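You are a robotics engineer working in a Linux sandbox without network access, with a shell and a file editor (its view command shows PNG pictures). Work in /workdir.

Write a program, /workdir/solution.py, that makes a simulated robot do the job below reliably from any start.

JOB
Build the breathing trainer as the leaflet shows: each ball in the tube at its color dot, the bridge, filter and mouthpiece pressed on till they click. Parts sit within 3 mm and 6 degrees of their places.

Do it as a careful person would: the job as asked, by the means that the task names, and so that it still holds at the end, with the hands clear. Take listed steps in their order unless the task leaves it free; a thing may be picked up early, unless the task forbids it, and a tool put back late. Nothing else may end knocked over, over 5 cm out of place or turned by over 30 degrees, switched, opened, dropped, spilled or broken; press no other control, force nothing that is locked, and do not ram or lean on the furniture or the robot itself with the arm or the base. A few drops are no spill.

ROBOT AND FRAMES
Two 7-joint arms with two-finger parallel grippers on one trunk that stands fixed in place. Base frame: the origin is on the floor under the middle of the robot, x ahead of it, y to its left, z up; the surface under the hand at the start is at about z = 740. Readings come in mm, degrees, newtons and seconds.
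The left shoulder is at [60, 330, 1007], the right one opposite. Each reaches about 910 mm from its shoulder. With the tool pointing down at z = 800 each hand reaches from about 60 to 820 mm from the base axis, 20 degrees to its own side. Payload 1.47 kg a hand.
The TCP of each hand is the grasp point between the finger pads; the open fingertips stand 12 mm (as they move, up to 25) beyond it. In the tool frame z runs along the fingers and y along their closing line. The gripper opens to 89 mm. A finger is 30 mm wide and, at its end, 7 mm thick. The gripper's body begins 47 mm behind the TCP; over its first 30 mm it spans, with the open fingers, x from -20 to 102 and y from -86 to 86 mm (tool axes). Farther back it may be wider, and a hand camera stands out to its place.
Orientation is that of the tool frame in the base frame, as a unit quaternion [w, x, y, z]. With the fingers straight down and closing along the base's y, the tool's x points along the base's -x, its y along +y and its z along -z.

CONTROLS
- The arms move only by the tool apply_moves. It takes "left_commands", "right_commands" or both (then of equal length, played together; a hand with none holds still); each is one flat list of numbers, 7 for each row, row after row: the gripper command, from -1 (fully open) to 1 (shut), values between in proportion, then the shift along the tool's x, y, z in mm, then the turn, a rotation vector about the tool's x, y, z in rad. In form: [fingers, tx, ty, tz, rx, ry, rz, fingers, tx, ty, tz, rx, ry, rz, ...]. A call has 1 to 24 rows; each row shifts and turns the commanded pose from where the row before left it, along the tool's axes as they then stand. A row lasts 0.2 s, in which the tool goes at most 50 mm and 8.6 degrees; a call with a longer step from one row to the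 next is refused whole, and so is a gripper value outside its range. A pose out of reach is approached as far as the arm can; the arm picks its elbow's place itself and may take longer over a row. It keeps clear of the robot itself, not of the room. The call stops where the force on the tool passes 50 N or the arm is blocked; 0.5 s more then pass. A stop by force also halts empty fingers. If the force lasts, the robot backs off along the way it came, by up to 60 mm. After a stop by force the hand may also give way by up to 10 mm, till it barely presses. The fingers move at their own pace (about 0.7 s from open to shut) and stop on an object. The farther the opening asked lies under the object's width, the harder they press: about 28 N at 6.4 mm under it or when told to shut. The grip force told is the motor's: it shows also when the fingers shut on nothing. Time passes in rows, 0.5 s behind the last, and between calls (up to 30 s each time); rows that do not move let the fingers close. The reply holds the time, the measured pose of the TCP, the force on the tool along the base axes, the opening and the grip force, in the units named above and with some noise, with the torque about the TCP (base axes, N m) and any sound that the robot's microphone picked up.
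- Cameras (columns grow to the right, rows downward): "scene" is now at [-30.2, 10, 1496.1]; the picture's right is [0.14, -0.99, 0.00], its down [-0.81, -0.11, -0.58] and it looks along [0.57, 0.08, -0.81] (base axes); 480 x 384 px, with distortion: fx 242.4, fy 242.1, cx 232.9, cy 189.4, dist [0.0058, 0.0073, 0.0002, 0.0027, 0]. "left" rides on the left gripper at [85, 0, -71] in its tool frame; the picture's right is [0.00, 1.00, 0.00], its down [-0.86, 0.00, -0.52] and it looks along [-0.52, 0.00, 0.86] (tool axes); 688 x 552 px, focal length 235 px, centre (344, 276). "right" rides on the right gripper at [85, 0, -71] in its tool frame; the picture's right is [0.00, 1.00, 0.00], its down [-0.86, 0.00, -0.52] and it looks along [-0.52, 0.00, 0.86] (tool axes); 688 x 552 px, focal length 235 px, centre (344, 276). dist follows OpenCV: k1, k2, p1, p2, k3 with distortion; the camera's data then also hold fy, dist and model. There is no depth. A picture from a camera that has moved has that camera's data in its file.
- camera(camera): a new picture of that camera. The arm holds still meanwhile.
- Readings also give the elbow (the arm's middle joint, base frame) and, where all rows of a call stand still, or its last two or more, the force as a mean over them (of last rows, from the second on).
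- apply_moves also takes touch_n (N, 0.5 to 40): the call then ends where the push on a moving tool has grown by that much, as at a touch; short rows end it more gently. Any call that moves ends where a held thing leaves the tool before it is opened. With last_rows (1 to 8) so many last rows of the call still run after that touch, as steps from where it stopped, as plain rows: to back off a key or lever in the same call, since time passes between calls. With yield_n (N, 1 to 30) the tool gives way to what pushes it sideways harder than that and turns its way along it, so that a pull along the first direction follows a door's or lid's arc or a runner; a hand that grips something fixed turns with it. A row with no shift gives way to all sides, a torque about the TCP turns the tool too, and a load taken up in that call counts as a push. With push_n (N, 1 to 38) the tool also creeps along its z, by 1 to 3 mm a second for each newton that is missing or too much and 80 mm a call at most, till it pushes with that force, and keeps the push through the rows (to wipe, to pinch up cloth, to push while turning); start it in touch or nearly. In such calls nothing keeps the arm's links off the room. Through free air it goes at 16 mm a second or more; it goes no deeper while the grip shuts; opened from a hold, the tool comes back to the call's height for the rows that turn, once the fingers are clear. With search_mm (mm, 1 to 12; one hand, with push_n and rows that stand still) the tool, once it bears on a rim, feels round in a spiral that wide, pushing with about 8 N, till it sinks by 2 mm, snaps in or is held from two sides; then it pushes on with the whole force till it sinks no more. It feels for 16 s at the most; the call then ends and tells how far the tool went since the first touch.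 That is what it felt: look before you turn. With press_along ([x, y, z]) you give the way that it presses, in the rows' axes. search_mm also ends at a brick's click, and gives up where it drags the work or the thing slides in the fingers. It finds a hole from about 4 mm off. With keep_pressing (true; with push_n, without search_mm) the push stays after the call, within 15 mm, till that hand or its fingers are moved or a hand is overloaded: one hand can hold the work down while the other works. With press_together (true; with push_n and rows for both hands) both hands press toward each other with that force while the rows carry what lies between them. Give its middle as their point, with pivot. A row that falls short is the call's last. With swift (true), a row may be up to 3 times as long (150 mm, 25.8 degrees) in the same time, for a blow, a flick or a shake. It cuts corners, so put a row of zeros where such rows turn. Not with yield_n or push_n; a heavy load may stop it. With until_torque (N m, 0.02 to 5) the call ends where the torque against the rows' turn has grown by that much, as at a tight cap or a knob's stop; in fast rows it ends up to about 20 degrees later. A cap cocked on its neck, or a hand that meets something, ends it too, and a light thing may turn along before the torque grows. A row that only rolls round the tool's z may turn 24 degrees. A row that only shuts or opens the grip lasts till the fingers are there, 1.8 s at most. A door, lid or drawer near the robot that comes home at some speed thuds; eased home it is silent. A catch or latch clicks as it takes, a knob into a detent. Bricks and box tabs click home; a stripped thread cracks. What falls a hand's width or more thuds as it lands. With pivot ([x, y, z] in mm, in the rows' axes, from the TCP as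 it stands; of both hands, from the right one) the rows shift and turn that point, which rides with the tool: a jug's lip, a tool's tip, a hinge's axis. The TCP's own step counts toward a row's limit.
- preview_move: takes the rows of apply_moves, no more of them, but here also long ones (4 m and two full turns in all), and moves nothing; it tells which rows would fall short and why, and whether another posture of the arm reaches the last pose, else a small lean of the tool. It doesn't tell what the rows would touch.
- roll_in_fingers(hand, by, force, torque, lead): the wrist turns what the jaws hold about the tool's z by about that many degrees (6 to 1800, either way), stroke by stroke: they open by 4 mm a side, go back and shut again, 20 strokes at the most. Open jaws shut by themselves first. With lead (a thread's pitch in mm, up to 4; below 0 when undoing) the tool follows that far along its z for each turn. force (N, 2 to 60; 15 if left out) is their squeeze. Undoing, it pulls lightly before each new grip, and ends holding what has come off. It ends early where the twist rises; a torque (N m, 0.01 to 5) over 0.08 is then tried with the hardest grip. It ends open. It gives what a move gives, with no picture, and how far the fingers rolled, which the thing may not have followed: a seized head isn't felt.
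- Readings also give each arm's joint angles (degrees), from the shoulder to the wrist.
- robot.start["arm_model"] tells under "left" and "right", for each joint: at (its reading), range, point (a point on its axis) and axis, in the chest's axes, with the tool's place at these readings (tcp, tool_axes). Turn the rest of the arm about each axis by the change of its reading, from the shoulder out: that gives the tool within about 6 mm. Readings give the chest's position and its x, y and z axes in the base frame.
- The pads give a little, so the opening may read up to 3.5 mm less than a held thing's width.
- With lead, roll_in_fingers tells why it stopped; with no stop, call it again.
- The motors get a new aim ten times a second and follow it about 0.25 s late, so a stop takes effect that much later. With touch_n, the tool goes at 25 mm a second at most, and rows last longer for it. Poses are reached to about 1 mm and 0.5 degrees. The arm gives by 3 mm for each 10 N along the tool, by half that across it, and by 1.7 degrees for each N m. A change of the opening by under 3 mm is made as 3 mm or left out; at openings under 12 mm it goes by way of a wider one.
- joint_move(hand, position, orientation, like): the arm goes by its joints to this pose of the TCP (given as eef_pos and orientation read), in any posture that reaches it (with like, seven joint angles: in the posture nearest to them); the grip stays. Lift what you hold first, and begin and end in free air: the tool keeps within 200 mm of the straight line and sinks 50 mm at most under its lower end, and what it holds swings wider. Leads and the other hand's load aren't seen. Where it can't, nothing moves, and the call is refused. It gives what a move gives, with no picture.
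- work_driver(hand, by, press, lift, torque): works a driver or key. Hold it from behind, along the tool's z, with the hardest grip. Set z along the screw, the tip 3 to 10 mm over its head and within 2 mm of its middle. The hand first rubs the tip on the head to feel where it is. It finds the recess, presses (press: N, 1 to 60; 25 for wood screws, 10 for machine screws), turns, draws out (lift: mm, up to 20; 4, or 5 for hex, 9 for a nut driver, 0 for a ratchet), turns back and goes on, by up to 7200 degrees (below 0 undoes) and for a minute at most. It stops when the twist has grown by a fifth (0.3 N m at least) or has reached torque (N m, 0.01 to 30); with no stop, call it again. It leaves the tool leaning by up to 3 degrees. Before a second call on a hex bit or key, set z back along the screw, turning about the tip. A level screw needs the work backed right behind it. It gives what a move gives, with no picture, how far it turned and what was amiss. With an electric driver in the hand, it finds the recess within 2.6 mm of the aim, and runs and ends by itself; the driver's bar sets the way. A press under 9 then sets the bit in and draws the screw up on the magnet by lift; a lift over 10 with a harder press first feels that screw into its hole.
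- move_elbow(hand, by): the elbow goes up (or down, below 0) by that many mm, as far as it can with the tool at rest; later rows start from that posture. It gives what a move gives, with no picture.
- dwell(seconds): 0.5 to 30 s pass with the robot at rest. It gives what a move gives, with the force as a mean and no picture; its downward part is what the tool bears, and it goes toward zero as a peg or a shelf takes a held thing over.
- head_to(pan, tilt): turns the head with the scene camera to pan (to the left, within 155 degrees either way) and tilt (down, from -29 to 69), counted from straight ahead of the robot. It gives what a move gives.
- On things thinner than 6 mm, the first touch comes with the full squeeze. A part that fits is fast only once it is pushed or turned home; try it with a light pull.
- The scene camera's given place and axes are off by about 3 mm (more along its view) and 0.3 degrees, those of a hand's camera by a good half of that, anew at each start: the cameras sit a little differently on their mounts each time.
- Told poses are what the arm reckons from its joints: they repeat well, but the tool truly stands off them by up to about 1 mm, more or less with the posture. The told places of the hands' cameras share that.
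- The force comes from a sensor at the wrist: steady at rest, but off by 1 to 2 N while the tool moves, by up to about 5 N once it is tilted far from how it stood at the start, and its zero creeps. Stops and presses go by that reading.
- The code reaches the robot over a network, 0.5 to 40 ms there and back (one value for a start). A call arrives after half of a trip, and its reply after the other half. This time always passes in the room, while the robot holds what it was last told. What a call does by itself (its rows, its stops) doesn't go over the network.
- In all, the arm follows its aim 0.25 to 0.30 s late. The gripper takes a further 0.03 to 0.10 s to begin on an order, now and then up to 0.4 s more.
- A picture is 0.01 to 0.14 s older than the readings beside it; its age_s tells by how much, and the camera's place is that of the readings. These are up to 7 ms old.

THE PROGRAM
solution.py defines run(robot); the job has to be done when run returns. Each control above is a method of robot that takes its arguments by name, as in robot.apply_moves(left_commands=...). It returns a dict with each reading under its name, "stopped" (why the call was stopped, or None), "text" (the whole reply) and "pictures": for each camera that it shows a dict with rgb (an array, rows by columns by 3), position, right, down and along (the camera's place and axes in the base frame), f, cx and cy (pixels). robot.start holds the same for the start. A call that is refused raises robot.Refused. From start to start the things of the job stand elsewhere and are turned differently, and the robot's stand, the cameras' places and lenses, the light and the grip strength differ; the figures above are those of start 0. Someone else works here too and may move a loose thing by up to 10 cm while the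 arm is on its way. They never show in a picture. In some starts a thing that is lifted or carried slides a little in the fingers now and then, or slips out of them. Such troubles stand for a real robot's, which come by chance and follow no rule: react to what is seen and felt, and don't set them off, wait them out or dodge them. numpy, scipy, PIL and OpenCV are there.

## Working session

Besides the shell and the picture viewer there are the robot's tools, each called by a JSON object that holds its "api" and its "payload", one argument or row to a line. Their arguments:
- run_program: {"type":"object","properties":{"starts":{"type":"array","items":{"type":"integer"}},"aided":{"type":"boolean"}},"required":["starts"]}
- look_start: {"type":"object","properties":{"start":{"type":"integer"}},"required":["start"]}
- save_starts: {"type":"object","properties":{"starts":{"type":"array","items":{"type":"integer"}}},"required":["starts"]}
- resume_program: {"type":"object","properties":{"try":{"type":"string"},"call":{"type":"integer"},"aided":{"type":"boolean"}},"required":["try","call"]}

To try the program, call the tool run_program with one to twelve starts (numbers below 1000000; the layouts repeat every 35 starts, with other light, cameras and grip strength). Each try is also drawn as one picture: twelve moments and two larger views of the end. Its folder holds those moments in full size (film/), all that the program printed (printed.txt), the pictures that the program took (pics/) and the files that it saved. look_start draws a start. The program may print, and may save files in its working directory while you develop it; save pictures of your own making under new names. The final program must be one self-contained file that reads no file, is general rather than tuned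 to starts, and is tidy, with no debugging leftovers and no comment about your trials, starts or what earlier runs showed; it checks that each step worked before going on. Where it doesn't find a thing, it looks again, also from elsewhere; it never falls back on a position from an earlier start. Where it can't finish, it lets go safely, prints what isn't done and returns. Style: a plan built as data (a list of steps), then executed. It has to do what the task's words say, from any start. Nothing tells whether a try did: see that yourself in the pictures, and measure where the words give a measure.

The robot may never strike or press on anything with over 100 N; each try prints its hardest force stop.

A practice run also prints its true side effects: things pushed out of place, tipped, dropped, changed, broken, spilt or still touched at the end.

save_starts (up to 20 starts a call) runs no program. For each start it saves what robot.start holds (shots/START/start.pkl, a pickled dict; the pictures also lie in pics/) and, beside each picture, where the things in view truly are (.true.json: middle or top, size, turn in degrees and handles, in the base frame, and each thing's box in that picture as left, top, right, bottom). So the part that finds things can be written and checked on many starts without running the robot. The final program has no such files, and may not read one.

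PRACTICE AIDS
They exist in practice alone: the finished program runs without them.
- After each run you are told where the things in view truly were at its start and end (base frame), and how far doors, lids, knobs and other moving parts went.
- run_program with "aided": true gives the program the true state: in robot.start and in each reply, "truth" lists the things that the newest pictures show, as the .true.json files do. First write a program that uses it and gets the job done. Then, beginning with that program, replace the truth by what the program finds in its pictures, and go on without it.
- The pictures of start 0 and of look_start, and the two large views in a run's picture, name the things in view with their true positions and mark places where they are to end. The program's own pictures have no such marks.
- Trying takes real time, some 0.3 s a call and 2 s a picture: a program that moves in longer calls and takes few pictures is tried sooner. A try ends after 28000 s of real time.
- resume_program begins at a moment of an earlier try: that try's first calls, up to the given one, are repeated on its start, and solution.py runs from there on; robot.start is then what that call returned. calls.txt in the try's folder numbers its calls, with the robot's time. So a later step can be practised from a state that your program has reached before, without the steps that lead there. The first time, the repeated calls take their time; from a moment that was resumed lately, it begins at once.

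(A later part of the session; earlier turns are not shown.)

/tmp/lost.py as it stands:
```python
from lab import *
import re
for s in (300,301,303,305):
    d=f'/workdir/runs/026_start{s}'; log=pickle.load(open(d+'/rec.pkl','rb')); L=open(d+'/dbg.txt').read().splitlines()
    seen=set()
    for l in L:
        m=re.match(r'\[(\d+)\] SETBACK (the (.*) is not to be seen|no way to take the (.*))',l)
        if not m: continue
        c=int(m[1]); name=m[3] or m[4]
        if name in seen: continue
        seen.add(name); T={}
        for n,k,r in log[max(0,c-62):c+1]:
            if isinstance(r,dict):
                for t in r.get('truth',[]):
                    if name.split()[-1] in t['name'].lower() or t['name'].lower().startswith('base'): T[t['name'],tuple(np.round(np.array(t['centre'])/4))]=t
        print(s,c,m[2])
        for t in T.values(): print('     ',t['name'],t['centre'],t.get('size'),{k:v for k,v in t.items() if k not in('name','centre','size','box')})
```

```bash
cd /workdir; sed -n 1,340p dev/p7_job.py
```

```text
# ------------------------------------------------------------------ knowing the table

class Scene:
    """What is known of the things on the table."""

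    def __init__(self, base, board, leaflet):
        self.base, self.board, self.leaflet = base, board, leaflet
        self.ground = Ground(board, leaflet)
        self.plan, self.done = make_plan(BALL_COLOURS), []
        self.loose, self.views = [], []      # (thing, frame) of the parts about; the views that showed them

    @classmethod
    def glimpse(cls, views):
        """The scene as far as the head's camera makes it out; None if the kit does not show."""
        for base in search(BASE, BASE.rests[0], views, lattice((520, 0), (330, 420), 7, BOARD_Z), 3):
            board = search(BOARD, BOARD.rests[0], views, lattice(base.frame.origin, (130, 130), 10, TABLE_Z), 1)[0]
            dbg('overview', base.frame.origin, base.score, board.frame.origin, board.score)
            if BOARD.shown_by(board) and base.score > 0.22:
                spots = lattice(board.frame.origin + (250, 0, 0), (170, 300), 12, TABLE_Z)
                leaflet = search(LEAFLET, LEAFLET.rests[0], views, spots, 1)[0]
                dbg('leaflet', leaflet.frame.origin, leaflet.frame.yaw, leaflet.score)
                return cls(base.frame, board.frame, leaflet.frame if LEAFLET.shown_by(leaflet) else None)
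        return None

    def study(self, views):
        """Find everything anew in views from above."""
        self.views = views
        self.board = refit(BOARD, views, self.board, 0.4).frame
        self.ground = Ground(self.board, self.leaflet)
        for view in views:
            self.ground.learn(view)
        self.find_base(views)
        self.find_parts()
        dbg('survey', [(t.name, np.round(f.to_world(t.middle)).tolist(), round(f.lean)) for t, f in self.loose])

    def find_base(self, views):
        match = refit(BASE, views, self.base)
        if match.score < 0.55:
            for other in search(BASE, BASE.rests[0], views, lattice(self.base.origin, (130, 130), 6, BOARD_Z)):
                match = other if other.score > match.score + 0.05 else match
        dbg('base', match.frame.origin, match.frame.yaw, match.score)
        if not BASE.shown_by(match):
            raise Setback('the base is not to be seen')
        self.base = match.frame

    def find_seat(self, step, view):
        """Measure where the step's part has to go."""
        if step.host:
            seat = self.seat(step.host)
            match = refit(step.host.thing, [view], seat)
            dbg('host', match.frame.origin - seat.origin, match.score)
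            if not step.host.thing.shown_by(match):
                raise Setback(f'the {step.host.thing.name} is not where it was')
            self.base = Frame(self.base.origin + match.frame.origin - seat.origin, self.base.axes)
            return
        view.hide(self.base.to_world(rod(14, SOCKET_Z, COLUMN_Z, COLUMN)))
        for body in self.fitted_bodies(step for step in self.done if step.thing is BRIDGE):
            view.hide(body)
        self.find_base([view])

    def find_parts(self):
        """The loose parts: where they were before if they still show there, else wherever they do."""
        before, self.loose = self.loose, []
        for thing, frame in before:
            match = refit(thing, self.views, frame)
            if match.score > 1.25 * thing.rest_at(frame).sure:
                self.accept(thing, match)
        for thing in sorted(self.missing(), key=lambda thing: thing is TUBE):
            self.seek(thing, [rest for rest in thing.rests if not rest.fallen], self.ground.spots)
            self.seek(thing, [rest for rest in thing.rests if rest.fallen], self.ground.spots)
            self.seek(thing, thing.rests, self.spots_on_plate)

    def spots_on_plate(self, gap):
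        return self.base.to_world(lattice((0, 0), PLATE_HALF, gap, PLATE_Z))

    def seek(self, thing, rests, spots):
        """Search these spots for a part, if it is still missing."""
        if self.missing()[thing]:
            matches = [match for rest in rests for match in search(
                thing, rest, self.views, spots(6 if len(rest.yaws) > 4 else 4), 5 if thing is TUBE else 2)]
            for match in sorted(matches, key=lambda match: -match.score / thing.rest_at(match.frame).sure):
                self.accept(thing, match)

    def accept(self, thing, match):
        """Note a part, unless it shows too poorly or another thing takes up its place."""
        if self.missing()[thing] and thing.shown_by(match):
            others = cKDTree(np.vstack([body[::20] for body in self.bodies()]))
            if (others.query(match.frame.to_world(thing.body[::20]))[0] < 5).mean() < 0.3:
                dbg('  found', thing.name, match.frame.to_world(thing.middle), match.frame.lean, match.score)
                self.loose.append((thing, match.frame))

    def missing(self):
        needed = Counter(step.thing for step in self.plan if step not in self.done)
        return needed - Counter(thing for thing, _ in self.loose)

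    def forget(self, frame):
        self.loose = [part for part in self.loose if part[1] is not frame]

    def dot_colours(self):
        dots = self.base.to_world([(DOT_X, y, PLATE_Z) for y in SLOTS])
        fits = {colour: sum(view.read(colour, view.project(dots)) * view.sample(view.clear, view.project(dots))
                            for view in self.views)
                for colour in BALL_COLOURS}
        return max(permutations(BALL_COLOURS), key=lambda order: sum(fits[c][i] for i, c in enumerate(order)))

    def seat(self, step):
        return self.base.times(Frame(vec(*step.seat), np.eye(3)))

    def seated(self, step, view):
        """The frame of the step's part if the view shows it in its place, else None."""
        thing, seat = step.thing, self.seat(step)
        if step.action == 'drop_in':
            chroma = np.median(view.sample(view.chroma(), view.project(seat.to_world(sphere(5)))), axis=0)
            dbg('seated', step.name, bearing(chroma), np.linalg.norm(chroma))
            shown = abs(wrap(bearing(chroma) - COLOURS[thing.colour].hue)) < 75 and np.linalg.norm(chroma) > 0.15
            return seat if shown else None
        match = fit(thing.shape, [view], seat, (1, 1, 0, 0, 0, 8 * thing.square), pivot=thing.middle)
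        dbg('seated', step.name, match.frame.origin - seat.origin, wrap(match.frame.yaw - seat.yaw), match.score)
        if match.score < 0.19 or np.linalg.norm(match.frame.origin - seat.origin) > 6:
            return None
        if thing is MOUTHPIECE:
            match = fit(thing.shape.drawing(), [view], match.frame, (1, 1, 1, 1, 1, 6), pivot=thing.middle, trust=0.001)
            dbg('   edges', match.frame.origin - seat.origin, wrap(match.frame.yaw - seat.yaw), match.score)
        return match.frame

    def fitted_bodies(self, steps):
        return [self.seat(step).to_world(step.thing.body) for step in steps]

    def bodies(self):
        return [self.base.to_world(BASE.body), *self.fitted_bodies(self.done),
                *(frame.to_world(thing.body) for thing, frame in self.loose)]

    def terrain(self, taken, spared=None):
        """The heights of things, but for the one that is being taken."""
        unseen = self.missing() - Counter([taken])
        return Terrain(self.ground, self.bodies(), max([0] + [thing.length for thing in unseen]), spared)


# ------------------------------------------------------------------ doing it

Load = namedtuple('Load', 'thing held contact width rest')


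class Job:
    # Rounds of places to look from: ahead of the board's middle, out to the hand's side, yaw.
    LOOKOUTS = (((-60, 110, 35), (0, 260, 35)),
                ((110, 120, 50), (90, 330, 70)),
                ((-120, 300, 80), (-110, 40, 30)))
    LOOKOUT_Z = 1000
    STIFFNESS = (6.0, 6.0, 2.0)     # of an arm that points down, in N/mm
    HARDEST_PRESS = 44
    TWISTING_GRIP = Grip(27, 72, 12)    # on the mouthpiece, the long way: the fingers then pass the bridge

    def __init__(self, robot):
        self.robot = robot
        self.arms = [Arm(robot, 'left'), Arm(robot, 'right')]
        self.scene = self.load = None
        self.tried = []         # the poses of all grasps so far
        self.missed = []        # the steps whose parts did not go in
        self.unsure = False     # whether the table has to be looked over before going on

    # ---- looking

    def overview(self):
        """Get the arms out of the way and find the kit with the head's camera."""
        for arm in self.arms:
            arm.go_home()
        for pan in (None, 0, 25, -25):
            if pan is not None:
                self.robot.head_to(pan=pan, tilt=55)
            picture = self.robot.camera(camera='scene')['pictures']['scene']
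            scene = Scene.glimpse([View(picture, picture['position'])])
            if scene:
                return scene
        raise Setback('the kit is not to be seen')

    def look_round(self, lookouts):
        views = []
        for arm in sorted(self.arms, key=lambda arm: arm is not self.arm):
            self.use(arm)
            arm.set_fingers(FULL_OPENING)
            snapshots = []
            for ahead, aside, yaw in lookouts:
                point = vec(*self.scene.board.origin[:2] + (ahead, arm.side * aside), self.LOOKOUT_Z)
                pose = arm.posed(point, arm.side * yaw)
                if arm.reaches(pose):
                    self.travel(pose)
                    snapshots.append(arm.snapshot())
            if snapshots and arm.lens is None:
                arm.gauge_camera(snapshots)
                dbg('lens', arm.name, arm.lens - CAMERA_MOUNT.origin)
            views += [arm.view(snapshot) for snapshot in snapshots]
        return views

    def survey(self):
        """Look over the table, from more and more places, until all the parts show."""
        views = []
        for lookouts in self.LOOKOUTS:
            views += self.look_round(lookouts)
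            self.scene.study(views)
            if not self.scene.missing():
                break
        self.unsure = False

    def look(self):
        view = self.arm.look()
        if not self.load:
            self.scene.ground.learn(view, self.scene.bodies())
        return view

    def views_of_base(self):
        """One view after the other: from just over where the hand is, then from the front."""
        arm, base = self.arm, self.scene.base
        arm.move(self.route(arm, arm.aim, FULL_OPENING)[-1].shifted(15 * UP))
        arm.set_fingers(FULL_OPENING)
        yield self.look()
        for yaw in (0, 40, -40):
            self.travel(arm.posed(base.to_world((-30, 0, 235)), base.yaw + yaw * arm.side))
            yield self.look()

    # ---- getting about

    def terrain(self):
        return self.scene.terrain(self.load and self.load.thing)

    def moving_points(self, opening):
        """Hand and load in the tool's frame."""
        points = hand_points(opening)
        return np.vstack([points, self.load.held.to_world(self.load.thing.body[::9])]) if self.load else points

    def arch(self, arm, poses, opening):
        """Heights for the poses of a way, such that it arches over the known things.
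        A load stays low otherwise; an empty hand also clears any part that may have been moved."""
        points, terrain = self.moving_points(opening), self.terrain()
        level, heights = BOARD_Z + (45 if self.load else 135), []
        for pose in poses:
            placed = arm.bulk(pose.at_height(0), points)
            out = min(np.linalg.norm((pose.point - end.point)[:2]) for end in (poses[0], poses[-1]))
            cruise = min(level - placed[:, 2].min(), pose.point[2] + 3 * out)
            heights.append(max(terrain.depths(placed, 14).max() + 18, pose.point[2], arm.ceiling(pose, cruise)))
        return np.array(heights)

    def route(self, arm, goal, opening):
        """A way to the goal, or to as near above it as is clear all round: straight,
        or bent toward the shoulder if the arm would have to stretch too far."""
        start, ways = arm.aim, []
        length = np.linalg.norm((goal.point - start.point)[:2])
        inward = unit((arm.shoulder - (start.point + goal.point) / 2) * (1, 1, 0))
        for bend in (0, 60, 120, 180):
            half = 1 + int((length + 2 * bend) / 28 + math.hypot(goal.yaw - start.yaw, goal.tilt - start.tilt) / 14)
            shares = np.linspace(0, 1, 2 * half + 1)
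            poses = [start.toward(goal, share).shifted(inward * bend * (1 - abs(2 * share - 1))) for share in shares]
            heights = self.arch(arm, poses, opening)
            corners = upper_hull(shares, heights)
            heights = np.interp(shares, shares[corners], heights[corners])
            poses = [pose.at_height(z) for pose, z in zip(poses, heights)]
            stretches = [arm.stretch(pose) for pose in poses]
            ways.append([poses[i] for i in sorted({*corners, half if bend else 0})])
            if max(stretches) < max(625, stretches[0] + 5, stretches[-1] + 5):
                return ways[-1]
        return ways[0]

    def travel(self, goal):
        self.arm.move(*self.route(self.arm, goal, self.arm.width), shift=20 if self.load else 40)
        dbg('travel', self.arm.name, self.arm.aim.point, goal.yaw, goal.tilt, self.arm.reading('joint angles'))

    def descend(self, goal, slack=0):
        """Go straight down to the goal, or to just over whatever is met within the slack of it."""
        arm = self.arm
        above = goal.at_height(arm.aim.point[2])
        if np.linalg.norm(above.point - arm.aim.point) + abs(above.yaw - arm.aim.yaw) > 1:
            arm.move(above)
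        if arm.feel(goal, 5):
            if arm.tool.origin[2] > goal.point[2] + slack or not slack:
                raise Setback(f'something is in the way of the {arm.name} hand')
            arm.move(arm.aim.shifted(2 * UP))

    def park(self):
        if self.arm.aim is not self.arm.home:
            self.travel(self.arm.home)
            self.arm.go_home()

    def use(self, arm):
        if arm is not self.arm:
            self.park()
            self.arm = arm

    # ---- taking hold and letting go

    def choose_grasp(self, thing, frame, onward, arms):
        """The best grasp that one of these arms can reach, which is then in use; onward: where the part goes next."""
        scene = self.scene
        scene.forget(frame)
        terrain = scene.terrain(thing, frame.to_world(thing.body))
        scene.loose.append((thing, frame))
        nearest = min(arms, key=lambda arm: arm.side * (scene.base.origin[1] - frame.origin[1]))
        options = [(grasp.cost + 8 * (arm is not nearest) + abs(grasp.pose.yaw - arm.aim.yaw) / 90
                    + 50 * (arm.stretch(Pose(onward, 0, 0)) > 635)
                    + 20 * sum(grasp.pose.resembles(pose) for pose in self.tried), arm, grasp)
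                   for arm in arms for grasp in grasps(arm, thing, frame, terrain)]
        refused = set()
        for _, arm, grasp in sorted(options, key=lambda option: option[0]):
            key = arm, round(grasp.pose.yaw), grasp.pose.tilt
            if key not in refused and len(refused) < 24:
                self.use(arm)
                if arm.reaches(*self.route(arm, grasp.pose.shifted(HOVER * UP), grasp.opening), grasp.pose):
                    dbg('grasp', thing.name, arm.name, 'cost', grasp.cost, grasp.pose.point, grasp.pose.yaw, grasp.pose.tilt, grasp.opening, grasp.contact, 'refused', len(refused))
                    return grasp
                refused.add(key)
        raise Setback(f'no way to take the {thing.name}')

    def look_closely(self, grasp, lying):
        """A view from over the grasp; before it one from the side, which tells the height of a lying part."""
        hover, views = grasp.pose.shifted(HOVER * UP), []
        across = hover.frame.axes[:, 1]
        self.arm.set_fingers(grasp.opening)
        for aside in (45, 0) if lying else (0,):
            self.travel(hover.shifted(across * math.copysign(aside, across @ (self.arm.shoulder - hover.point))))
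            views.append(self.look())
        return views

    def shut_on(self, grasp):
        """Shut the fingers, and open them again unless they hold what they should; tell whether they do."""
        self.arm.set_fingers(0)
        dbg('closed', self.arm.width, self.arm.tool.origin - grasp.pose.point, self.arm.reading('force'))
        holds = -3 < self.arm.width - grasp.width < 1.4
        if not holds:
            self.arm.set_fingers(grasp.opening)
        return holds

    def pick(self, thing, frame, onward):
        """Look at a part from close by, then take it."""
        grasp = self.choose_grasp(thing, frame, onward, self.arms)
        arm = self.arm
        for _ in range(3):
            views = self.look_closely(grasp, thing.lies(frame))
            match = locate(thing, views, frame)
```

```bash
cd /workdir; sed -n 341,700p dev/p7_job.py
```

```text
            shift = np.linalg.norm(match.frame.to_world(thing.middle) - frame.to_world(thing.middle))
            dbg('hover', thing.name, match.frame.to_world(thing.middle), match.frame.yaw, match.frame.lean, 'shift', shift, 'score', match.score)
            if not thing.shown_by(match):
                raise Setback(f'the {thing.name} is not where it was')
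            self.scene.forget(frame)
            frame = match.frame
            grasp = self.choose_grasp(thing, frame, onward, [arm])
            if shift < 8 and abs(grasp.pose.yaw - arm.aim.yaw) < 20:
                break
        arm.set_fingers(grasp.opening)
        self.travel(grasp.pose.at_height(arm.aim.point[2]))
        self.tried.append(grasp.pose)
        self.descend(grasp.pose, slack=3)
        if not self.shut_on(grasp):
            arm.move(arm.aim.shifted(3 * UP))      # the fingertips may have caught the ring that a ball sits in
            if not self.shut_on(grasp):
                raise Setback(f'the fingers missed the {thing.name}')
        self.scene.forget(frame)
        off = grasp.pose.frame.to_local(arm.tool.origin) * (1, 0, 1)
        self.load = Load(thing, Frame(grasp.held.origin - off, grasp.held.axes), grasp.contact, arm.width, grasp.rest)
        arm.move(arm.aim.shifted(18 * UP), shift=9)

    def check_grip(self):
        if self.arm.width < 8:
            raise Setback(f'the {self.load.thing.name} has slipped out')

    def gauge_load(self, view):
        """Measure how the part sits in the fingers now, nearly as before or slid; tell whether it shows."""
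        self.check_grip()
        load, tool = self.load, self.arm.asked
        if load.thing.shape.spherical:
            return True
        body = load.held.to_world(load.thing.body)
        view.hide(tool.to_world(body[abs(body[:, 1]) < load.width / 2 - 1]), clear=1)
        near, slid = (fit(load.thing.held or load.thing.shape.drawing(), [view], tool.times(load.held),
                          (across, 0.3, down, 0.4, swing, 6 * (load.thing is MOUTHPIECE)),
                          turn(tool.yaw), load.held.to_local(load.contact))
                      for across, down, swing in ((1.5, 0.3, 1.2), (0.6, 5, 3.6)))
        sunk = slid.frame.origin[2] < near.frame.origin[2] - 2
        match = slid if slid.score > max((1 if sunk else 1.15) * near.score + 0.02, 0.25) else near
        dbg('in hand', load.thing.name, 'foot off', (match.frame.origin - tool.times(load.held).origin) @ turn(tool.yaw), 'turn', Rotation.from_matrix(match.frame.axes @ tool.times(load.held).axes.T).as_rotvec(degrees=True) @ turn(tool.yaw), 'score', near.score, slid.score, 'w', self.arm.width, 'SLID' * (match is slid))
        if match.score < 0.12:
            return False
        self.load = load._replace(held=tool.inverse().times(match.frame))
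        view.hide(match.frame.to_world(load.thing.body))
        return True

    def ease(self):
        """Take the load off the tool by asking it to be where it is."""
        self.arm.rest()
        self.arm.play([self.arm.aim._replace(point=self.arm.tool.origin)] * 2, 5)
        dbg('eased', self.arm.reading('force'))

    def let_go(self, gap):
        """Open the fingers a little and rise clear."""
        self.arm.set_fingers(min(self.arm.width + 2 * gap, FULL_OPENING))
        self.load = None
        self.arm.move(self.arm.aim.shifted(30 * UP), shift=10)

    def choose_spot(self):
        """A free spot for the middle of the held part, and the tool's pose there."""
        arm, terrain = self.arm, self.terrain()
        thing, held, _, width, rest = self.load
        spots = lattice(self.scene.board.origin, np.subtract(BOARD_HALF, 35), 20, BOARD_Z).reshape(-1, 3)
        options = []
        for spot, yaw in product(spots[terrain.depths(spots, 30) < 1], range(0, 360, 30)):
            middle = spot + rest.height * UP
            pose = arm.posed(*carrying(held, thing.middle, middle, yaw, rest.pitch))
            wrist = np.linalg.norm(pose.frame.to_world((0, 0, -250)) - arm.shoulder)
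            cost = arm.strain(pose) + abs(wrist - 430) / 50 + np.linalg.norm(pose.point - arm.aim.point) / 150
            in_the_way = abs(self.scene.base.to_local(spot)[1] - 10) < 130
            crowded = sum(terrain.depths(spot, margin) > 1 for margin in (45, 60, 90))
            options.append((cost + 2 * crowded + 12 * in_the_way, middle, pose))
        points = np.vstack([hand_points(width + 28), held.to_world(thing.body[::9])])
        options = [(cost + terrain.risk(arm.bulk(pose.shifted(3 * UP), points)), middle, pose)
                   for cost, middle, pose in sorted(options, key=lambda option: option[0])[:400]]
        for cost, middle, pose in sorted(options, key=lambda option: option[0])[:120:3]:
            then = grasps(arm, thing, pose.frame.times(held), terrain)[:1] if rest.pitch else []
            if cost < 100 and (not rest.pitch or then and then[0].cost < 25 and arm.reaches(then[0].pose)):
                if arm.reaches(*self.route(arm, pose, arm.width), pose):
                    dbg('spot', rest.pitch, middle, pose.yaw, pose.tilt, cost)
                    return middle, pose
        raise Setback(f'no room to put the {thing.name} down')

    def put_down(self):
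        """Put the held part on a free spot of the board, upright if the grasp allows; give its frame."""
        arm, thing, upright = self.arm, self.load.thing, not self.load.rest.pitch
        middle, pose = self.choose_spot()
        self.travel(pose.shifted(20 * UP))
        if upright and thing.length > 50 and self.gauge_load(self.look()):      # a tall part has to stand true
            pose = carrying(self.load.held, thing.middle, middle, pose.yaw)
            arm.move(pose.at_height(arm.aim.point[2]))
        self.scene.ground.cover(middle)
        self.descend(pose.shifted(8 * UP))
        arm.feel(pose.shifted(-10 * UP), 3, shift=2)
        dbg('down', arm.tool.origin - pose.point, arm.reading('force'))
        self.check_grip()
        self.ease()
        frame = pose.frame.times(self.load.held)
        frame = Frame(middle - thing.middle, turn(frame.yaw)) if upright else frame
        self.scene.loose.append((thing, frame))
        self.let_go(14)
        return frame

    # ---- bringing a part home

    def placing(self, step, yaw, height):
        """The tool pose that holds the part over its seat with its origin at this height."""
        base, held = self.scene.base, self.load.held
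        foot = base.to_world((*step.seat[:2], height))
        pose = self.arm.posed(*carrying(held, (0, 0, 0), foot, base.yaw + yaw))
        askew = wrap(pose.frame.times(held).yaw - base.yaw, 180) if step.thing.square else 0
        return carrying(held, (0, 0, 0), foot, pose.yaw - askew)

    def choose_stance(self, step):
        terrain, costs = self.terrain(), []
        for yaw, offset in step.stances:
            lookout = self.placing(step, yaw, step.entry).shifted(self.scene.base.axes @ offset)
            points = np.vstack([lookout.frame.to_world(self.moving_points(self.arm.width)),
                                self.placing(step, yaw, step.seat[2]).frame.to_world(hand_points(self.arm.width))])
            costs.append(self.arm.strain(lookout) + 1.5 * len(costs) + terrain.risk(points))
        dbg('stance', costs)
        return step.stances[np.argmin(costs)]

    def line_up(self, step):
        """Carry the part to just over its seat, measuring both on the way; give the tool's yaw."""
        arm, scene = self.arm, self.scene
        yaw, (*aside, above) = self.choose_stance(step)
        height = max(step.entry + above, COLUMN_Z + 14)
        for _ in range(4):
            before, held = scene.seat(step), self.load.held
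            lookout = self.placing(step, yaw, height).shifted(scene.base.axes @ (*aside, 0))
            if np.linalg.norm((lookout.point - arm.aim.point)[:2]) > 8:
                self.travel(lookout)
            self.descend(lookout)
            view = self.look()
            if not self.gauge_load(view):
                raise Setback(f'the {step.thing.name} does not show in the fingers')
            scene.find_seat(step, view)
            if max(np.linalg.norm(scene.seat(step).origin - before.origin),
                   np.linalg.norm(self.load.held.origin - held.origin)) < 7:
                if height == step.entry + above:
                    arm.move(self.placing(step, yaw, height), shift=12)
                    return yaw
                height = step.entry + above
        raise Setback('things keep shifting')

    def push(self, zero, lowest, most):
        """Push down harder and harder, giving way sideways, till something clicks,
        the TCP is that low or the force that high."""
        arm = self.arm
        force = arm.reading('force') - zero
        while 'snap' not in arm.sounds and force[2] < most and arm.tool.origin[2] > lowest:
            goal = arm.aim.shifted(vec(*(force / self.STIFFNESS)[:2], -1.5 if force[2] > most - 10 else -2.5))
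            if arm.play([goal] * 3, 5):
                break
            force = arm.reading('force') - zero
            dbg('push', arm.tool.origin[2] - lowest, force, arm.sounds)

    def thread(self, step, yaw, force):
        """Lower the part past the rim of what takes it, feeling round the aim if need be.
        Give the tool's pose with the part seated, and the force's reading in free air."""
        arm = self.arm
        over, seated = (self.placing(step, yaw, height) for height in (step.entry + 3, step.seat[2]))
        inside = seated.point[2] + step.entry - step.seat[2] - step.sinks
        self.descend(over)
        zero, arm.sounds = arm.rest(), ''
        radii = (1.5, 3) if step in self.missed else (1.5,)
        nudges = [turn(yaw + angle) @ (radius, 0, 0) for radius in radii for angle in (0, 180, 120, 300, 60, 240)]
        for nudge in [np.zeros(3), *nudges]:
            if nudge.any():
                arm.play([arm.aim.at_height(over.point[2]), over.shifted(nudge)], 5)
            arm.feel(seated.shifted(nudge - 3 * UP), 3.5, shift=2)
            dbg('thread', nudge, 'short', arm.tool.origin[2] - seated.point[2], 'off', (arm.tool.origin - seated.point)[:2], 'F', arm.reading('force') - zero, arm.sounds)
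            self.push(zero, inside, force)
            self.check_grip()
            if arm.tool.origin[2] <= inside:
                return seated, zero
            if arm.tool.origin[2] > over.point[2] - 0.5:      # higher than the rim: it has tipped in the fingers
                break
        self.missed.append(step)
        raise Setback(f'the {step.thing.name} does not go in')

    def set_in(self, step, yaw):
        self.thread(step, yaw, 4)
        self.ease()
        self.let_go(6)

    def drop_in(self, step, yaw):
        self.descend(self.placing(step, yaw, step.entry))
        self.arm.rest()
        self.check_grip()
        self.let_go(5)

    def press_on(self, step, yaw):
        """Press the part on while holding it; if it slides in the fingers, with their tips."""
        arm = self.arm
        seated, zero = self.thread(step, yaw, 9)
        self.push(zero, seated.point[2] - 5, self.HARDEST_PRESS)
        self.ease()
        top = arm.tool.times(self.load.held).to_world(step.thing.length * UP)
        self.let_go(3.5 if step.thing is MOUTHPIECE else 5)
        if 'snap' not in arm.sounds:
            top[2] = self.scene.seat(step).origin[2] + step.thing.length
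            touch = seated._replace(point=top - seated.frame.axes @ (0, 0, fingertip_reach(0)))
            arm.move(arm.aim.at_height(max(arm.aim.point[2], touch.point[2] + 20)))
            arm.set_fingers(0)
            self.descend(touch.shifted(14 * UP))
            zero = arm.rest()
            arm.feel(touch.shifted(-4 * UP), 4, shift=2)
            self.push(zero, touch.point[2] - 5, self.HARDEST_PRESS)
            self.ease()
            arm.move(arm.aim.shifted(30 * UP), shift=10)
        if 'snap' not in arm.sounds:
            raise Setback(f'the {step.thing.name} did not click')

    def confirm(self, step):
        """See that the part sits where it belongs; give its frame."""
        for view in self.views_of_base():
            frame = self.scene.seated(step, view)
            if frame:
                return frame
        self.scene.done.remove(step)
        raise Setback(f'the {step.thing.name} is not in its place')

    def straighten(self, frame, askew):
        """Take hold of the seated mouthpiece where it stands askew, and twist it into line with the base."""
        arm, grip = self.arm, self.TWISTING_GRIP
        point = frame.to_world((grip.height + fingertip_reach(grip.width) - grip.bite) * UP)
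        pose = arm.posed(point, self.scene.base.yaw + askew)
        arm.set_fingers(grip.width + 14)
        self.travel(pose.shifted(HOVER * UP))
        self.descend(pose)
        arm.set_fingers(0)
        dbg('twist', arm.width, arm.reading('force'), arm.reading('moment'))
        arm.move(pose._replace(yaw=pose.yaw - askew))
        dbg('twisted', arm.width, arm.reading('force'), arm.reading('moment'), arm.tool.yaw - pose.yaw)
        self.ease()
        self.let_go(6)

    def stand_up(self, thing, frame):
        """Get a part upright, by way of a better place if need be; give its frame."""
        for _ in range(3):
            if thing.lies(frame):
                self.pick(thing, frame, self.scene.board.origin)
                frame = self.put_down()
                self.park()     # this also undoes a flip of the wrist
        if thing.lies(frame):
            raise Setback(f'the {thing.name} will not stand')
        return frame

    def steady_parts(self):
        """Stand up what lies on its side, before it rolls away."""
        for thing, frame in list(self.scene.loose):
            self.stand_up(thing, frame)

    def bring_home(self, step):
        """Fetch the step's part and put it in place. One that is nowhere about may have
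        fallen into its place, which will do unless it has to click."""
        thing, scene = step.thing, self.scene
        parts = [frame for other, frame in scene.loose if other is thing]
        if parts:
            frame = min(parts, key=lambda frame: 5 * frame.lean + np.linalg.norm(frame.origin - scene.base.origin))
            onward = scene.base.to_world((*step.seat[:2], 150))
            self.pick(thing, self.stand_up(thing, frame), onward)
            if abs(self.load.contact[0]) > 20:      # only an end of it was free
                self.pick(thing, self.put_down(), onward)
            getattr(self, step.action)(step, self.line_up(step))
        elif step.action == 'press_on':
            raise Setback(f'the {thing.name} is not to be seen')
        scene.done.append(step)

    def carry_out(self, step):
        if step not in self.scene.done:
            self.bring_home(step)
        for _ in range(3):
            frame = self.confirm(step)
            askew = wrap(frame.yaw - self.scene.base.yaw, 180)
            if step.thing is not MOUTHPIECE or abs(askew) < 3.5:
                return
            self.straighten(frame, askew)
        raise Setback(f'the {step.thing.name} stays askew')

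    # ---- going through the plan

    def recover(self):
        """Get the hand empty and clear after a setback."""
        arm = self.arm
        if not self.load and not arm.opening:
            arm.set_fingers(arm.width + 10)
        arm.play([arm.aim.shifted(25 * UP)], 10)
        for _ in range(2):
            if self.load and arm.width < 8:
                self.load = None
            if self.load:
                with suppress(Setback):
                    self.put_down()
        if self.load:
            arm.feel(arm.aim.at_height(TABLE_Z), 4)
            self.let_go(8)

    def persist(self, name, action, tries=8):
        """Try something, looking over the table anew after each setback; tell whether it worked."""
        for _ in range(tries):
            try:
                if self.unsure and self.scene:
                    self.survey()
                action()
                return True
            except (Setback, self.robot.Refused) as setback:
                print(f'{name}: {setback}')
                dbg('SETBACK', setback)
                self.unsure = True
            with suppress(Setback, self.robot.Refused):
                self.recover()
        return False

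    def prepare(self):
        self.scene = None
        self.scene = self.overview()
        self.survey()
        self.scene.plan = make_plan(self.scene.dot_colours())

    def run(self):
        if not self.persist('finding the kit', self.prepare):
            print('not done: all of it')
            return
        self.persist('standing parts up', self.steady_parts, 3)
        steps = list(self.scene.plan)
        while steps and self.persist(steps[0].name, partial(self.carry_out, steps[0])):
            del steps[0]
        with suppress(Setback, self.robot.Refused):
            self.park()
        for step in steps:
            print('not done:', step.name)


def run(robot):
    Job(robot).run()
```

```bash
cd /workdir; ls runs | tail -15; cat dev/drop.py; cat dev/lost.py; grep -n -i "SETBACK\|survey" runs/036_start721/dbg.txt | tail -20 | cut -c1-260; cat dev/lint.py | head -40
```

```text
034_start405
034_start408
034_start413
034_start414
035_start700
035_start703
035_start707
035_start712
035_start716
035_start721
036_start703
036_start707
036_start712
036_start721
036_start725

# experiment: drop parts on purpose
_DROP=dict(kinds=KINDS, times=TIMES)
_jinit=Job.__init__
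def _ji(s,robot):
    _jinit(s,robot); _DROP['job']=s; _DROP['rng']=np.random.default_rng(int(abs(robot.start['left_eef_pos'][0]*10)+robot.start['pictures']['scene']['rgb'].sum())%100000); _DROP['count']=Counter(); _DROP['left']=None
Job.__init__=_ji
_lu=Job.line_up
def _l(s,step):
    D=_DROP
    if step.thing.name.split()[-1] in D['kinds'] and D['count'][step.name]<D['times']:
        D['count'][step.name]+=1; D['left']=int(D['rng'].integers(2,10))
    try: return _lu(s,step)
    finally: D['left']=None
Job.line_up=_l
_play=Arm.play
def _pl(arm,path,shift,**o):
    D=_DROP
    if D['left'] is None: return _play(arm,path,shift,**o)
    rows=arm.rows(path,shift,arm.ROW_TURN)
    if len(rows)<=D['left']:
        D['left']-=len(rows); return _play(arm,path,shift,**o)
    n=D['left']; D['left']=None; rows=rows[:min(n+2,24)]
    for _,r in rows[n:]: r[0]=1-2*min(arm.width+10,FULL_OPENING)/FULL_OPENING
    arm.call(arm.robot.apply_moves,**arm.commands(rows)); arm.aim,arm.asked=rows[-1][0],rows[-1][0].frame
    arm.opening=min(arm.width+10,FULL_OPENING); arm.set_fingers(arm.opening)
    dbg('DROP',D['job'].load.thing.name,'row',n,rows[min(n,len(rows)-1)][0].point-D['job'].scene.base.origin)
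    arm.set_fingers(0)
    return 'dropped it on purpose'
Arm.play=_pl
def _r(s):
    s.persist('finding the kit', s.prepare); s.persist('standing parts up', s.steady_parts, 3)
    for step in s.scene.plan:
        if not s.persist(step.name, partial(s.carry_out, step), 7):
            print('not done:',step.name); dbg('FAILED',step.name); s.scene.done.append(step)
    s.park()
Job.run=_r
# lost.py RUN from to ndone : replay surveys offline with the first ndone steps done (or a list of step indices)
from lab import *
import time,sys,lab
def go(key,a,b,done):
    R=Run(key)
    c=[c for c in R.P if R.P[c][0]=='scene'][0]; p=R.P[c][2]
    sc=Scene.glimpse([View(p,p['position'])]); sc.done=[sc.plan[i] for i in done]
    cs=[c for c in R.P if a<=c<=b and R.P[c][0]!='scene']; views=[]; out=[]
    lab.dbg=lambda *a: out.append(a) if a[0]=='  found' else None
    for i in range(0,len(cs),4):
        views+=[R.view(c) for c in cs[i:i+4]]; out.clear()
        t=time.process_time(); sc.study(views); print(key,b,len(views),'views',round(time.process_time()-t),'s',[(o[1],np.round(o[2]).astype(int).tolist(),round(o[3]),round(o[4],2)) for o in out if W in o[1]],'missing',[t.name for t in sc.missing()],flush=True)
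if __name__=='__main__':
    W=sys.argv[1]
    for spec in sys.argv[2:]:
        k,a,b,d=spec.split(':'); go(k,int(a),int(b),[int(x) for x in d])
330:[703] survey [('mouthpiece', [368.0, -105.0, 792.0], 0)]
331:[703] SETBACK the filter is not to be seen
339:[724] survey [('mouthpiece', [368.0, -105.0, 792.0], 0)]
347:[744] survey [('mouthpiece', [368.0, -105.0, 792.0], 0)]
355:[764] survey [('mouthpiece', [368.0, -105.0, 792.0], 0)]
356:[764] SETBACK the filter is not to be seen
365:[785] survey [('mouthpiece', [368.0, -105.0, 792.0], 0)]
377:[802] SETBACK the filter is not where it was
390:[834] survey [('mouthpiece', [387.0, -186.0, 792.0], 0)]
402:[851] SETBACK the filter is not where it was
415:[883] survey [('mouthpiece', [448.0, -146.0, 792.0], 0)]
427:[900] SETBACK the filter is not where it was
440:[932] survey [('mouthpiece', [388.0, -186.0, 792.0], 0)]
452:[949] SETBACK the filter is not where it was
465:[981] survey [('mouthpiece', [428.0, -146.0, 792.0], 0)]
477:[998] SETBACK the filter is not where it was
490:[1030] survey [('mouthpiece', [388.0, -206.0, 792.0], 0)]
502:[1047] SETBACK the filter is not where it was
515:[1079] survey [('mouthpiece', [427.0, -146.0, 792.0], 0)]
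527:[1096] SETBACK the filter is not where it was
import ast,re,collections,sys
s=open('/workdir/solution.py').read(); t=ast.parse(s)
for i,l in enumerate(s.splitlines(),1):
    if len(l)>120: print('long',i,len(l),l.strip()[:60])
    if l!=l.rstrip(): print('trailing',i)
    if 'dbg' in l: print('dbg',i)
words=collections.Counter(re.findall(r'[A-Za-z_]\w*',s))
for n in ast.walk(t):
    if isinstance(n,(ast.FunctionDef,ast.ClassDef)) and words[n.name]<2: print('unused def',n.name)
    if isinstance(n,(ast.Import,ast.ImportFrom)):
        for a in n.names:
            if words[a.asname or a.name]<2: print('unused import',a.name)
    if isinstance(n,ast.FunctionDef):
        st={x.id for x in ast.walk(n) if isinstance(x,ast.Name) and isinstance(x.ctx,ast.Store)}|{a.arg for a in n.args.args}
        ld={x.id for x in ast.walk(n) if isinstance(x,ast.Name) and isinstance(x.ctx,ast.Load)}
        for v in st-ld-{'_','self'}: print('unused var',n.name,v)
    if isinstance(n,ast.Name) and isinstance(n.ctx,ast.Store) and words[n.id]<2: print('unused name',n.id)
    if isinstance(n,ast.Attribute) and isinstance(n.ctx,ast.Store) and words[n.attr]<2: print('unused attr',n.attr)
```

```bash
cd /workdir; grep -n -i "SETBACK\|survey\|DROP\|FAILED\|leaflet\|overview" runs/036_start721/dbg.txt | head -60 | cut -c1-260; sed -n 1,60p dev/lab.py; ls runs/036_start721 runs/036_start721/pics | head -40
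```

```text
1:[3] overview [415.43  17.56 749.  ] 0.32 [393.8   18.76 749.  ] 0.55
2:[3] leaflet [661.63 -19.04 740.  ] -12.87 0.87
20:[23] survey [('red ball', [358.0, -201.0, 760.0], 0), ('yellow ball', [350.0, 206.0, 760.0], 0), ('green ball', [264.0, -155.0, 760.0], 0), ('bridge', [307.0, -34.0, 760.0], 0), ('filter', [416.0, -155.0, 768.0], 0), ('mouthpiece', [480.0, -256.0, 757.0], 8
119:[234] DROP bridge row 4 [-80.   -62.06 132.6 ]
120:[235] SETBACK the right arm dropped it on purpose
130:[256] survey [('filter', [416.0, -155.0, 768.0], 0), ('bridge', [335.0, -40.0, 760.0], 0), ('mouthpiece', [368.0, -105.0, 792.0], 0)]
131:[256] SETBACK no way to take the bridge
141:[277] survey [('filter', [416.0, -156.0, 768.0], 0), ('mouthpiece', [368.0, -105.0, 792.0], 0), ('bridge', [335.0, -40.0, 760.0], 0)]
142:[277] SETBACK no way to take the bridge
152:[298] survey [('filter', [416.0, -156.0, 768.0], 0), ('mouthpiece', [368.0, -105.0, 792.0], 0), ('bridge', [335.0, -40.0, 760.0], 0)]
153:[298] SETBACK no way to take the bridge
163:[319] survey [('filter', [416.0, -155.0, 768.0], 0), ('mouthpiece', [368.0, -105.0, 792.0], 0), ('bridge', [335.0, -40.0, 760.0], 0)]
164:[319] SETBACK no way to take the bridge
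174:[340] survey [('filter', [416.0, -156.0, 768.0], 0), ('bridge', [335.0, -40.0, 760.0], 0), ('mouthpiece', [368.0, -105.0, 792.0], 0)]
175:[340] SETBACK no way to take the bridge
185:[361] survey [('filter', [416.0, -156.0, 768.0], 0), ('mouthpiece', [368.0, -105.0, 792.0], 0), ('bridge', [335.0, -40.0, 760.0], 0)]
186:[361] SETBACK no way to take the bridge
187:[362] FAILED bridge on the tubes
196:[382] survey [('filter', [416.0, -155.0, 768.0], 0), ('mouthpiece', [368.0, -105.0, 792.0], 0)]
205:[397] DROP filter row 4 [   9.61 -150.24  126.64]
206:[398] SETBACK the right arm dropped it on purpose
214:[419] survey [('mouthpiece', [368.0, -105.0, 792.0], 0)]
222:[439] survey [('mouthpiece', [368.0, -105.0, 792.0], 0)]
230:[459] survey [('mouthpiece', [368.0, -105.0, 792.0], 0)]
231:[459] SETBACK the filter is not to be seen
239:[480] survey [('mouthpiece', [368.0, -105.0, 792.0], 0)]
247:[500] survey [('mouthpiece', [368.0, -105.0, 792.0], 0)]
255:[520] survey [('mouthpiece', [368.0, -105.0, 792.0], 0)]
256:[520] SETBACK the filter is not to be seen
264:[541] survey [('mouthpiece', [368.0, -105.0, 792.0], 0)]
272:[561] survey [('mouthpiece', [368.0, -105.0, 792.0], 0)]
280:[581] survey [('mouthpiece', [368.0, -105.0, 792.0], 0)]
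281:[581] SETBACK the filter is not to be seen
289:[602] survey [('mouthpiece', [368.0, -105.0, 792.0], 0)]
297:[622] survey [('mouthpiece', [368.0, -105.0, 792.0], 0)]
305:[642] survey [('mouthpiece', [368.0, -105.0, 792.0], 0)]
306:[642] SETBACK the filter is not to be seen
314:[663] survey [('mouthpiece', [368.0, -105.0, 792.0], 0)]
322:[683] survey [('mouthpiece', [368.0, -105.0, 792.0], 0)]
330:[703] survey [('mouthpiece', [368.0, -105.0, 792.0], 0)]
331:[703] SETBACK the filter is not to be seen
339:[724] survey [('mouthpiece', [368.0, -105.0, 792.0], 0)]
347:[744] survey [('mouthpiece', [368.0, -105.0, 792.0], 0)]
355:[764] survey [('mouthpiece', [368.0, -105.0, 792.0], 0)]
356:[764] SETBACK the filter is not to be seen
357:[765] FAILED filter on the port
365:[785] survey [('mouthpiece', [368.0, -105.0, 792.0], 0)]
377:[802] SETBACK the filter is not where it was
390:[834] survey [('mouthpiece', [387.0, -186.0, 792.0], 0)]
402:[851] SETBACK the filter is not where it was
415:[883] survey [('mouthpiece', [448.0, -146.0, 792.0], 0)]
427:[900] SETBACK the filter is not where it was
440:[932] survey [('mouthpiece', [388.0, -186.0, 792.0], 0)]
452:[949] SETBACK the filter is not where it was
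465:[981] survey [('mouthpiece', [428.0, -146.0, 792.0], 0)]
477:[998] SETBACK the filter is not where it was
490:[1030] survey [('mouthpiece', [388.0, -206.0, 792.0], 0)]
502:[1047] SETBACK the filter is not where it was
515:[1079] survey [('mouthpiece', [427.0, -146.0, 792.0], 0)]
527:[1096] SETBACK the filter is not where it was
# offline bench: loads the solution parts into one namespace
import sys,glob,os
sys.path.insert(0,'/workdir/dev')
from data import *
def dbg(*a): pass
for _f in sorted(glob.glob('/workdir/dev/p[0-9]_*.py')): exec(compile(open(_f).read(),_f,'exec'))
np.set_printoptions(suppress=True,linewidth=200,precision=2)
CAM_AXES=np.array([[0,1,0],[-0.856,0,-0.517],[-0.517,0,0.856]]).T
def overlay(view,items,centre=None,size=120,sc=4,base=None):
    """items: [(shape,frame)] -> zoomed picture, turned 180"""
    if centre is None:
        uv=items[0][0].placed(view,items[0][1].origin[None],items[0][1].axes[None])[0][0]; centre=(uv.min(0)+uv.max(0))/2
    c=np.round(centre).astype(int); o=c-size//2
    src=view.rgb() if base is None else base
    src=src*(0.6+0.4*view.clear[...,None])
    im=cv2.warpAffine(np.clip(src,0,255).astype(np.uint8),np.array([[sc,0,-o[0]*sc],[0,sc,-o[1]*sc]],float),(int(size*sc),int(size*sc)),flags=cv2.INTER_CUBIC)
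    for sh,fr in items:
        uv,run,shown=[a[0] for a in sh.placed(view,fr.origin[None],fr.axes[None])]
        for p,s,cue,w in zip(uv,shown,sh.cues,sh.weight):
            if s>0.5: cv2.circle(im,tuple(np.round((p-o)*sc*16).astype(int).tolist()),20,(255,0,255) if cue in('edge','line') else (0,255,0) if w>0 else (255,80,0),-1,cv2.LINE_AA,4)
    return np.ascontiguousarray(im[::-1,::-1])
def sheet(ims,cols,out='/tmp/m.png',labels=None):
    h,w=ims[0].shape[:2]; W=np.zeros((h*((len(ims)+cols-1)//cols),w*cols,3),np.uint8)
    for i,im in enumerate(ims):
        im=im.copy()
        if labels: cv2.putText(im,str(labels[i]),(3,14),0,0.45,(255,255,0),1,cv2.LINE_AA)
        W[i//cols*h:i//cols*h+h,i%cols*w:i%cols*w+w]=im
    Image.fromarray(W).save(out)
I0=Frame(np.zeros(3),np.eye(3))
def toolview(p):
    q=dict(p); q['right'],q['down'],q['along']=CAMERA_MOUNT.axes.T
    return View(q,CAMERA_MOUNT.origin)
def gauge(pics): return -fit(FINGERS,[toolview(p) for p in pics],I0,[2,2,2,0,0,0]).frame.origin
def mkview(h,r,p,off):
    cam=np.array([p['right'],p['down'],p['along']]).T
    tool=Frame(np.array(r[h+'_eef_pos']),cam@CAMERA_MOUNT.axes.T)
    v=View(p,tool.to_world(CAMERA_MOUNT.origin+off)); v.tool=tool; v.hand=h; v.width=r[h+'_width']
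    for b in hand_blocks(round(r[h+'_width']))[0]: v.hide(tool.to_world(b))
    return v
import pickle
def views5(s,h):
    b,L=pickle.load(open(f'/workdir/runs/005_start{s}/log.pkl','rb')); L=[x for x in L if x[0]==h]
    off=gauge([p for _,_,p in L[:4]]); return Frame(vec(b[0],b[1],749),np.eye(3)),[mkview(*x,off) for x in L]
def views8(s):
    log,P=load(f'/workdir/runs/008_start{s}'); out={}
    for h in ('left','right'):
        L=[x[1:] for x in P if x[1]==h]; off=gauge([p for _,_,p in L[:2]]); out[h]=[mkview(*x,off) for x in L]; out[h+'off']=off
    out['scene']=View(P[0][3],P[0][3]['position']); return out
S8=(36,38,40,44,46,59,62,64,66,68)
THINGS={t.name:t for t in (BOARD,LEAFLET,BASE,TUBE,BRIDGE,FILTER,MOUTHPIECE,*BALLS.values())}
class Run:
    def __init__(s,key):
        s.dir=glob.glob(f'/workdir/runs/{key}*')[0]; s.log,P=load(s.dir); s.P={c:(h,r,p) for c,h,r,p in P}; s.off={}
        for l in open(s.dir+'/dbg.txt'):
            w=l.replace('[',' ').replace(']',' ').split()
            if len(w)>2 and w[1]=='lens': s.off[w[2]]=vec(*map(float,w[3:6]))
        f=s.dir+'/fits.pkl'; s.fits=pickle.load(open(f,'rb')) if os.path.exists(f) else []
    def view(s,c):
        h,r,p=s.P[c]; return mkview(h,r,p,s.off[h])
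    def tool(s,c):
runs/036_start721:
calls.txt
dbg.txt
film
film.png
fits.pkl
pics
printed.txt
rec.pkl
solution.py

runs/036_start721/pics:
000_left.json
000_left.png
000_right.json
000_right.png
000_scene.json
000_scene.png
003_scene.json
003_scene.png
009_left.json
009_left.png
013_left.json
013_left.png
022_right.json
022_right.png
026_right.json
026_right.png
032_right.json
032_right.png
036_right.json
036_right.png
048_right.json
048_right.png
065_left.json
065_left.png
077_left.json
077_left.png
082_left.json
082_left.png
```

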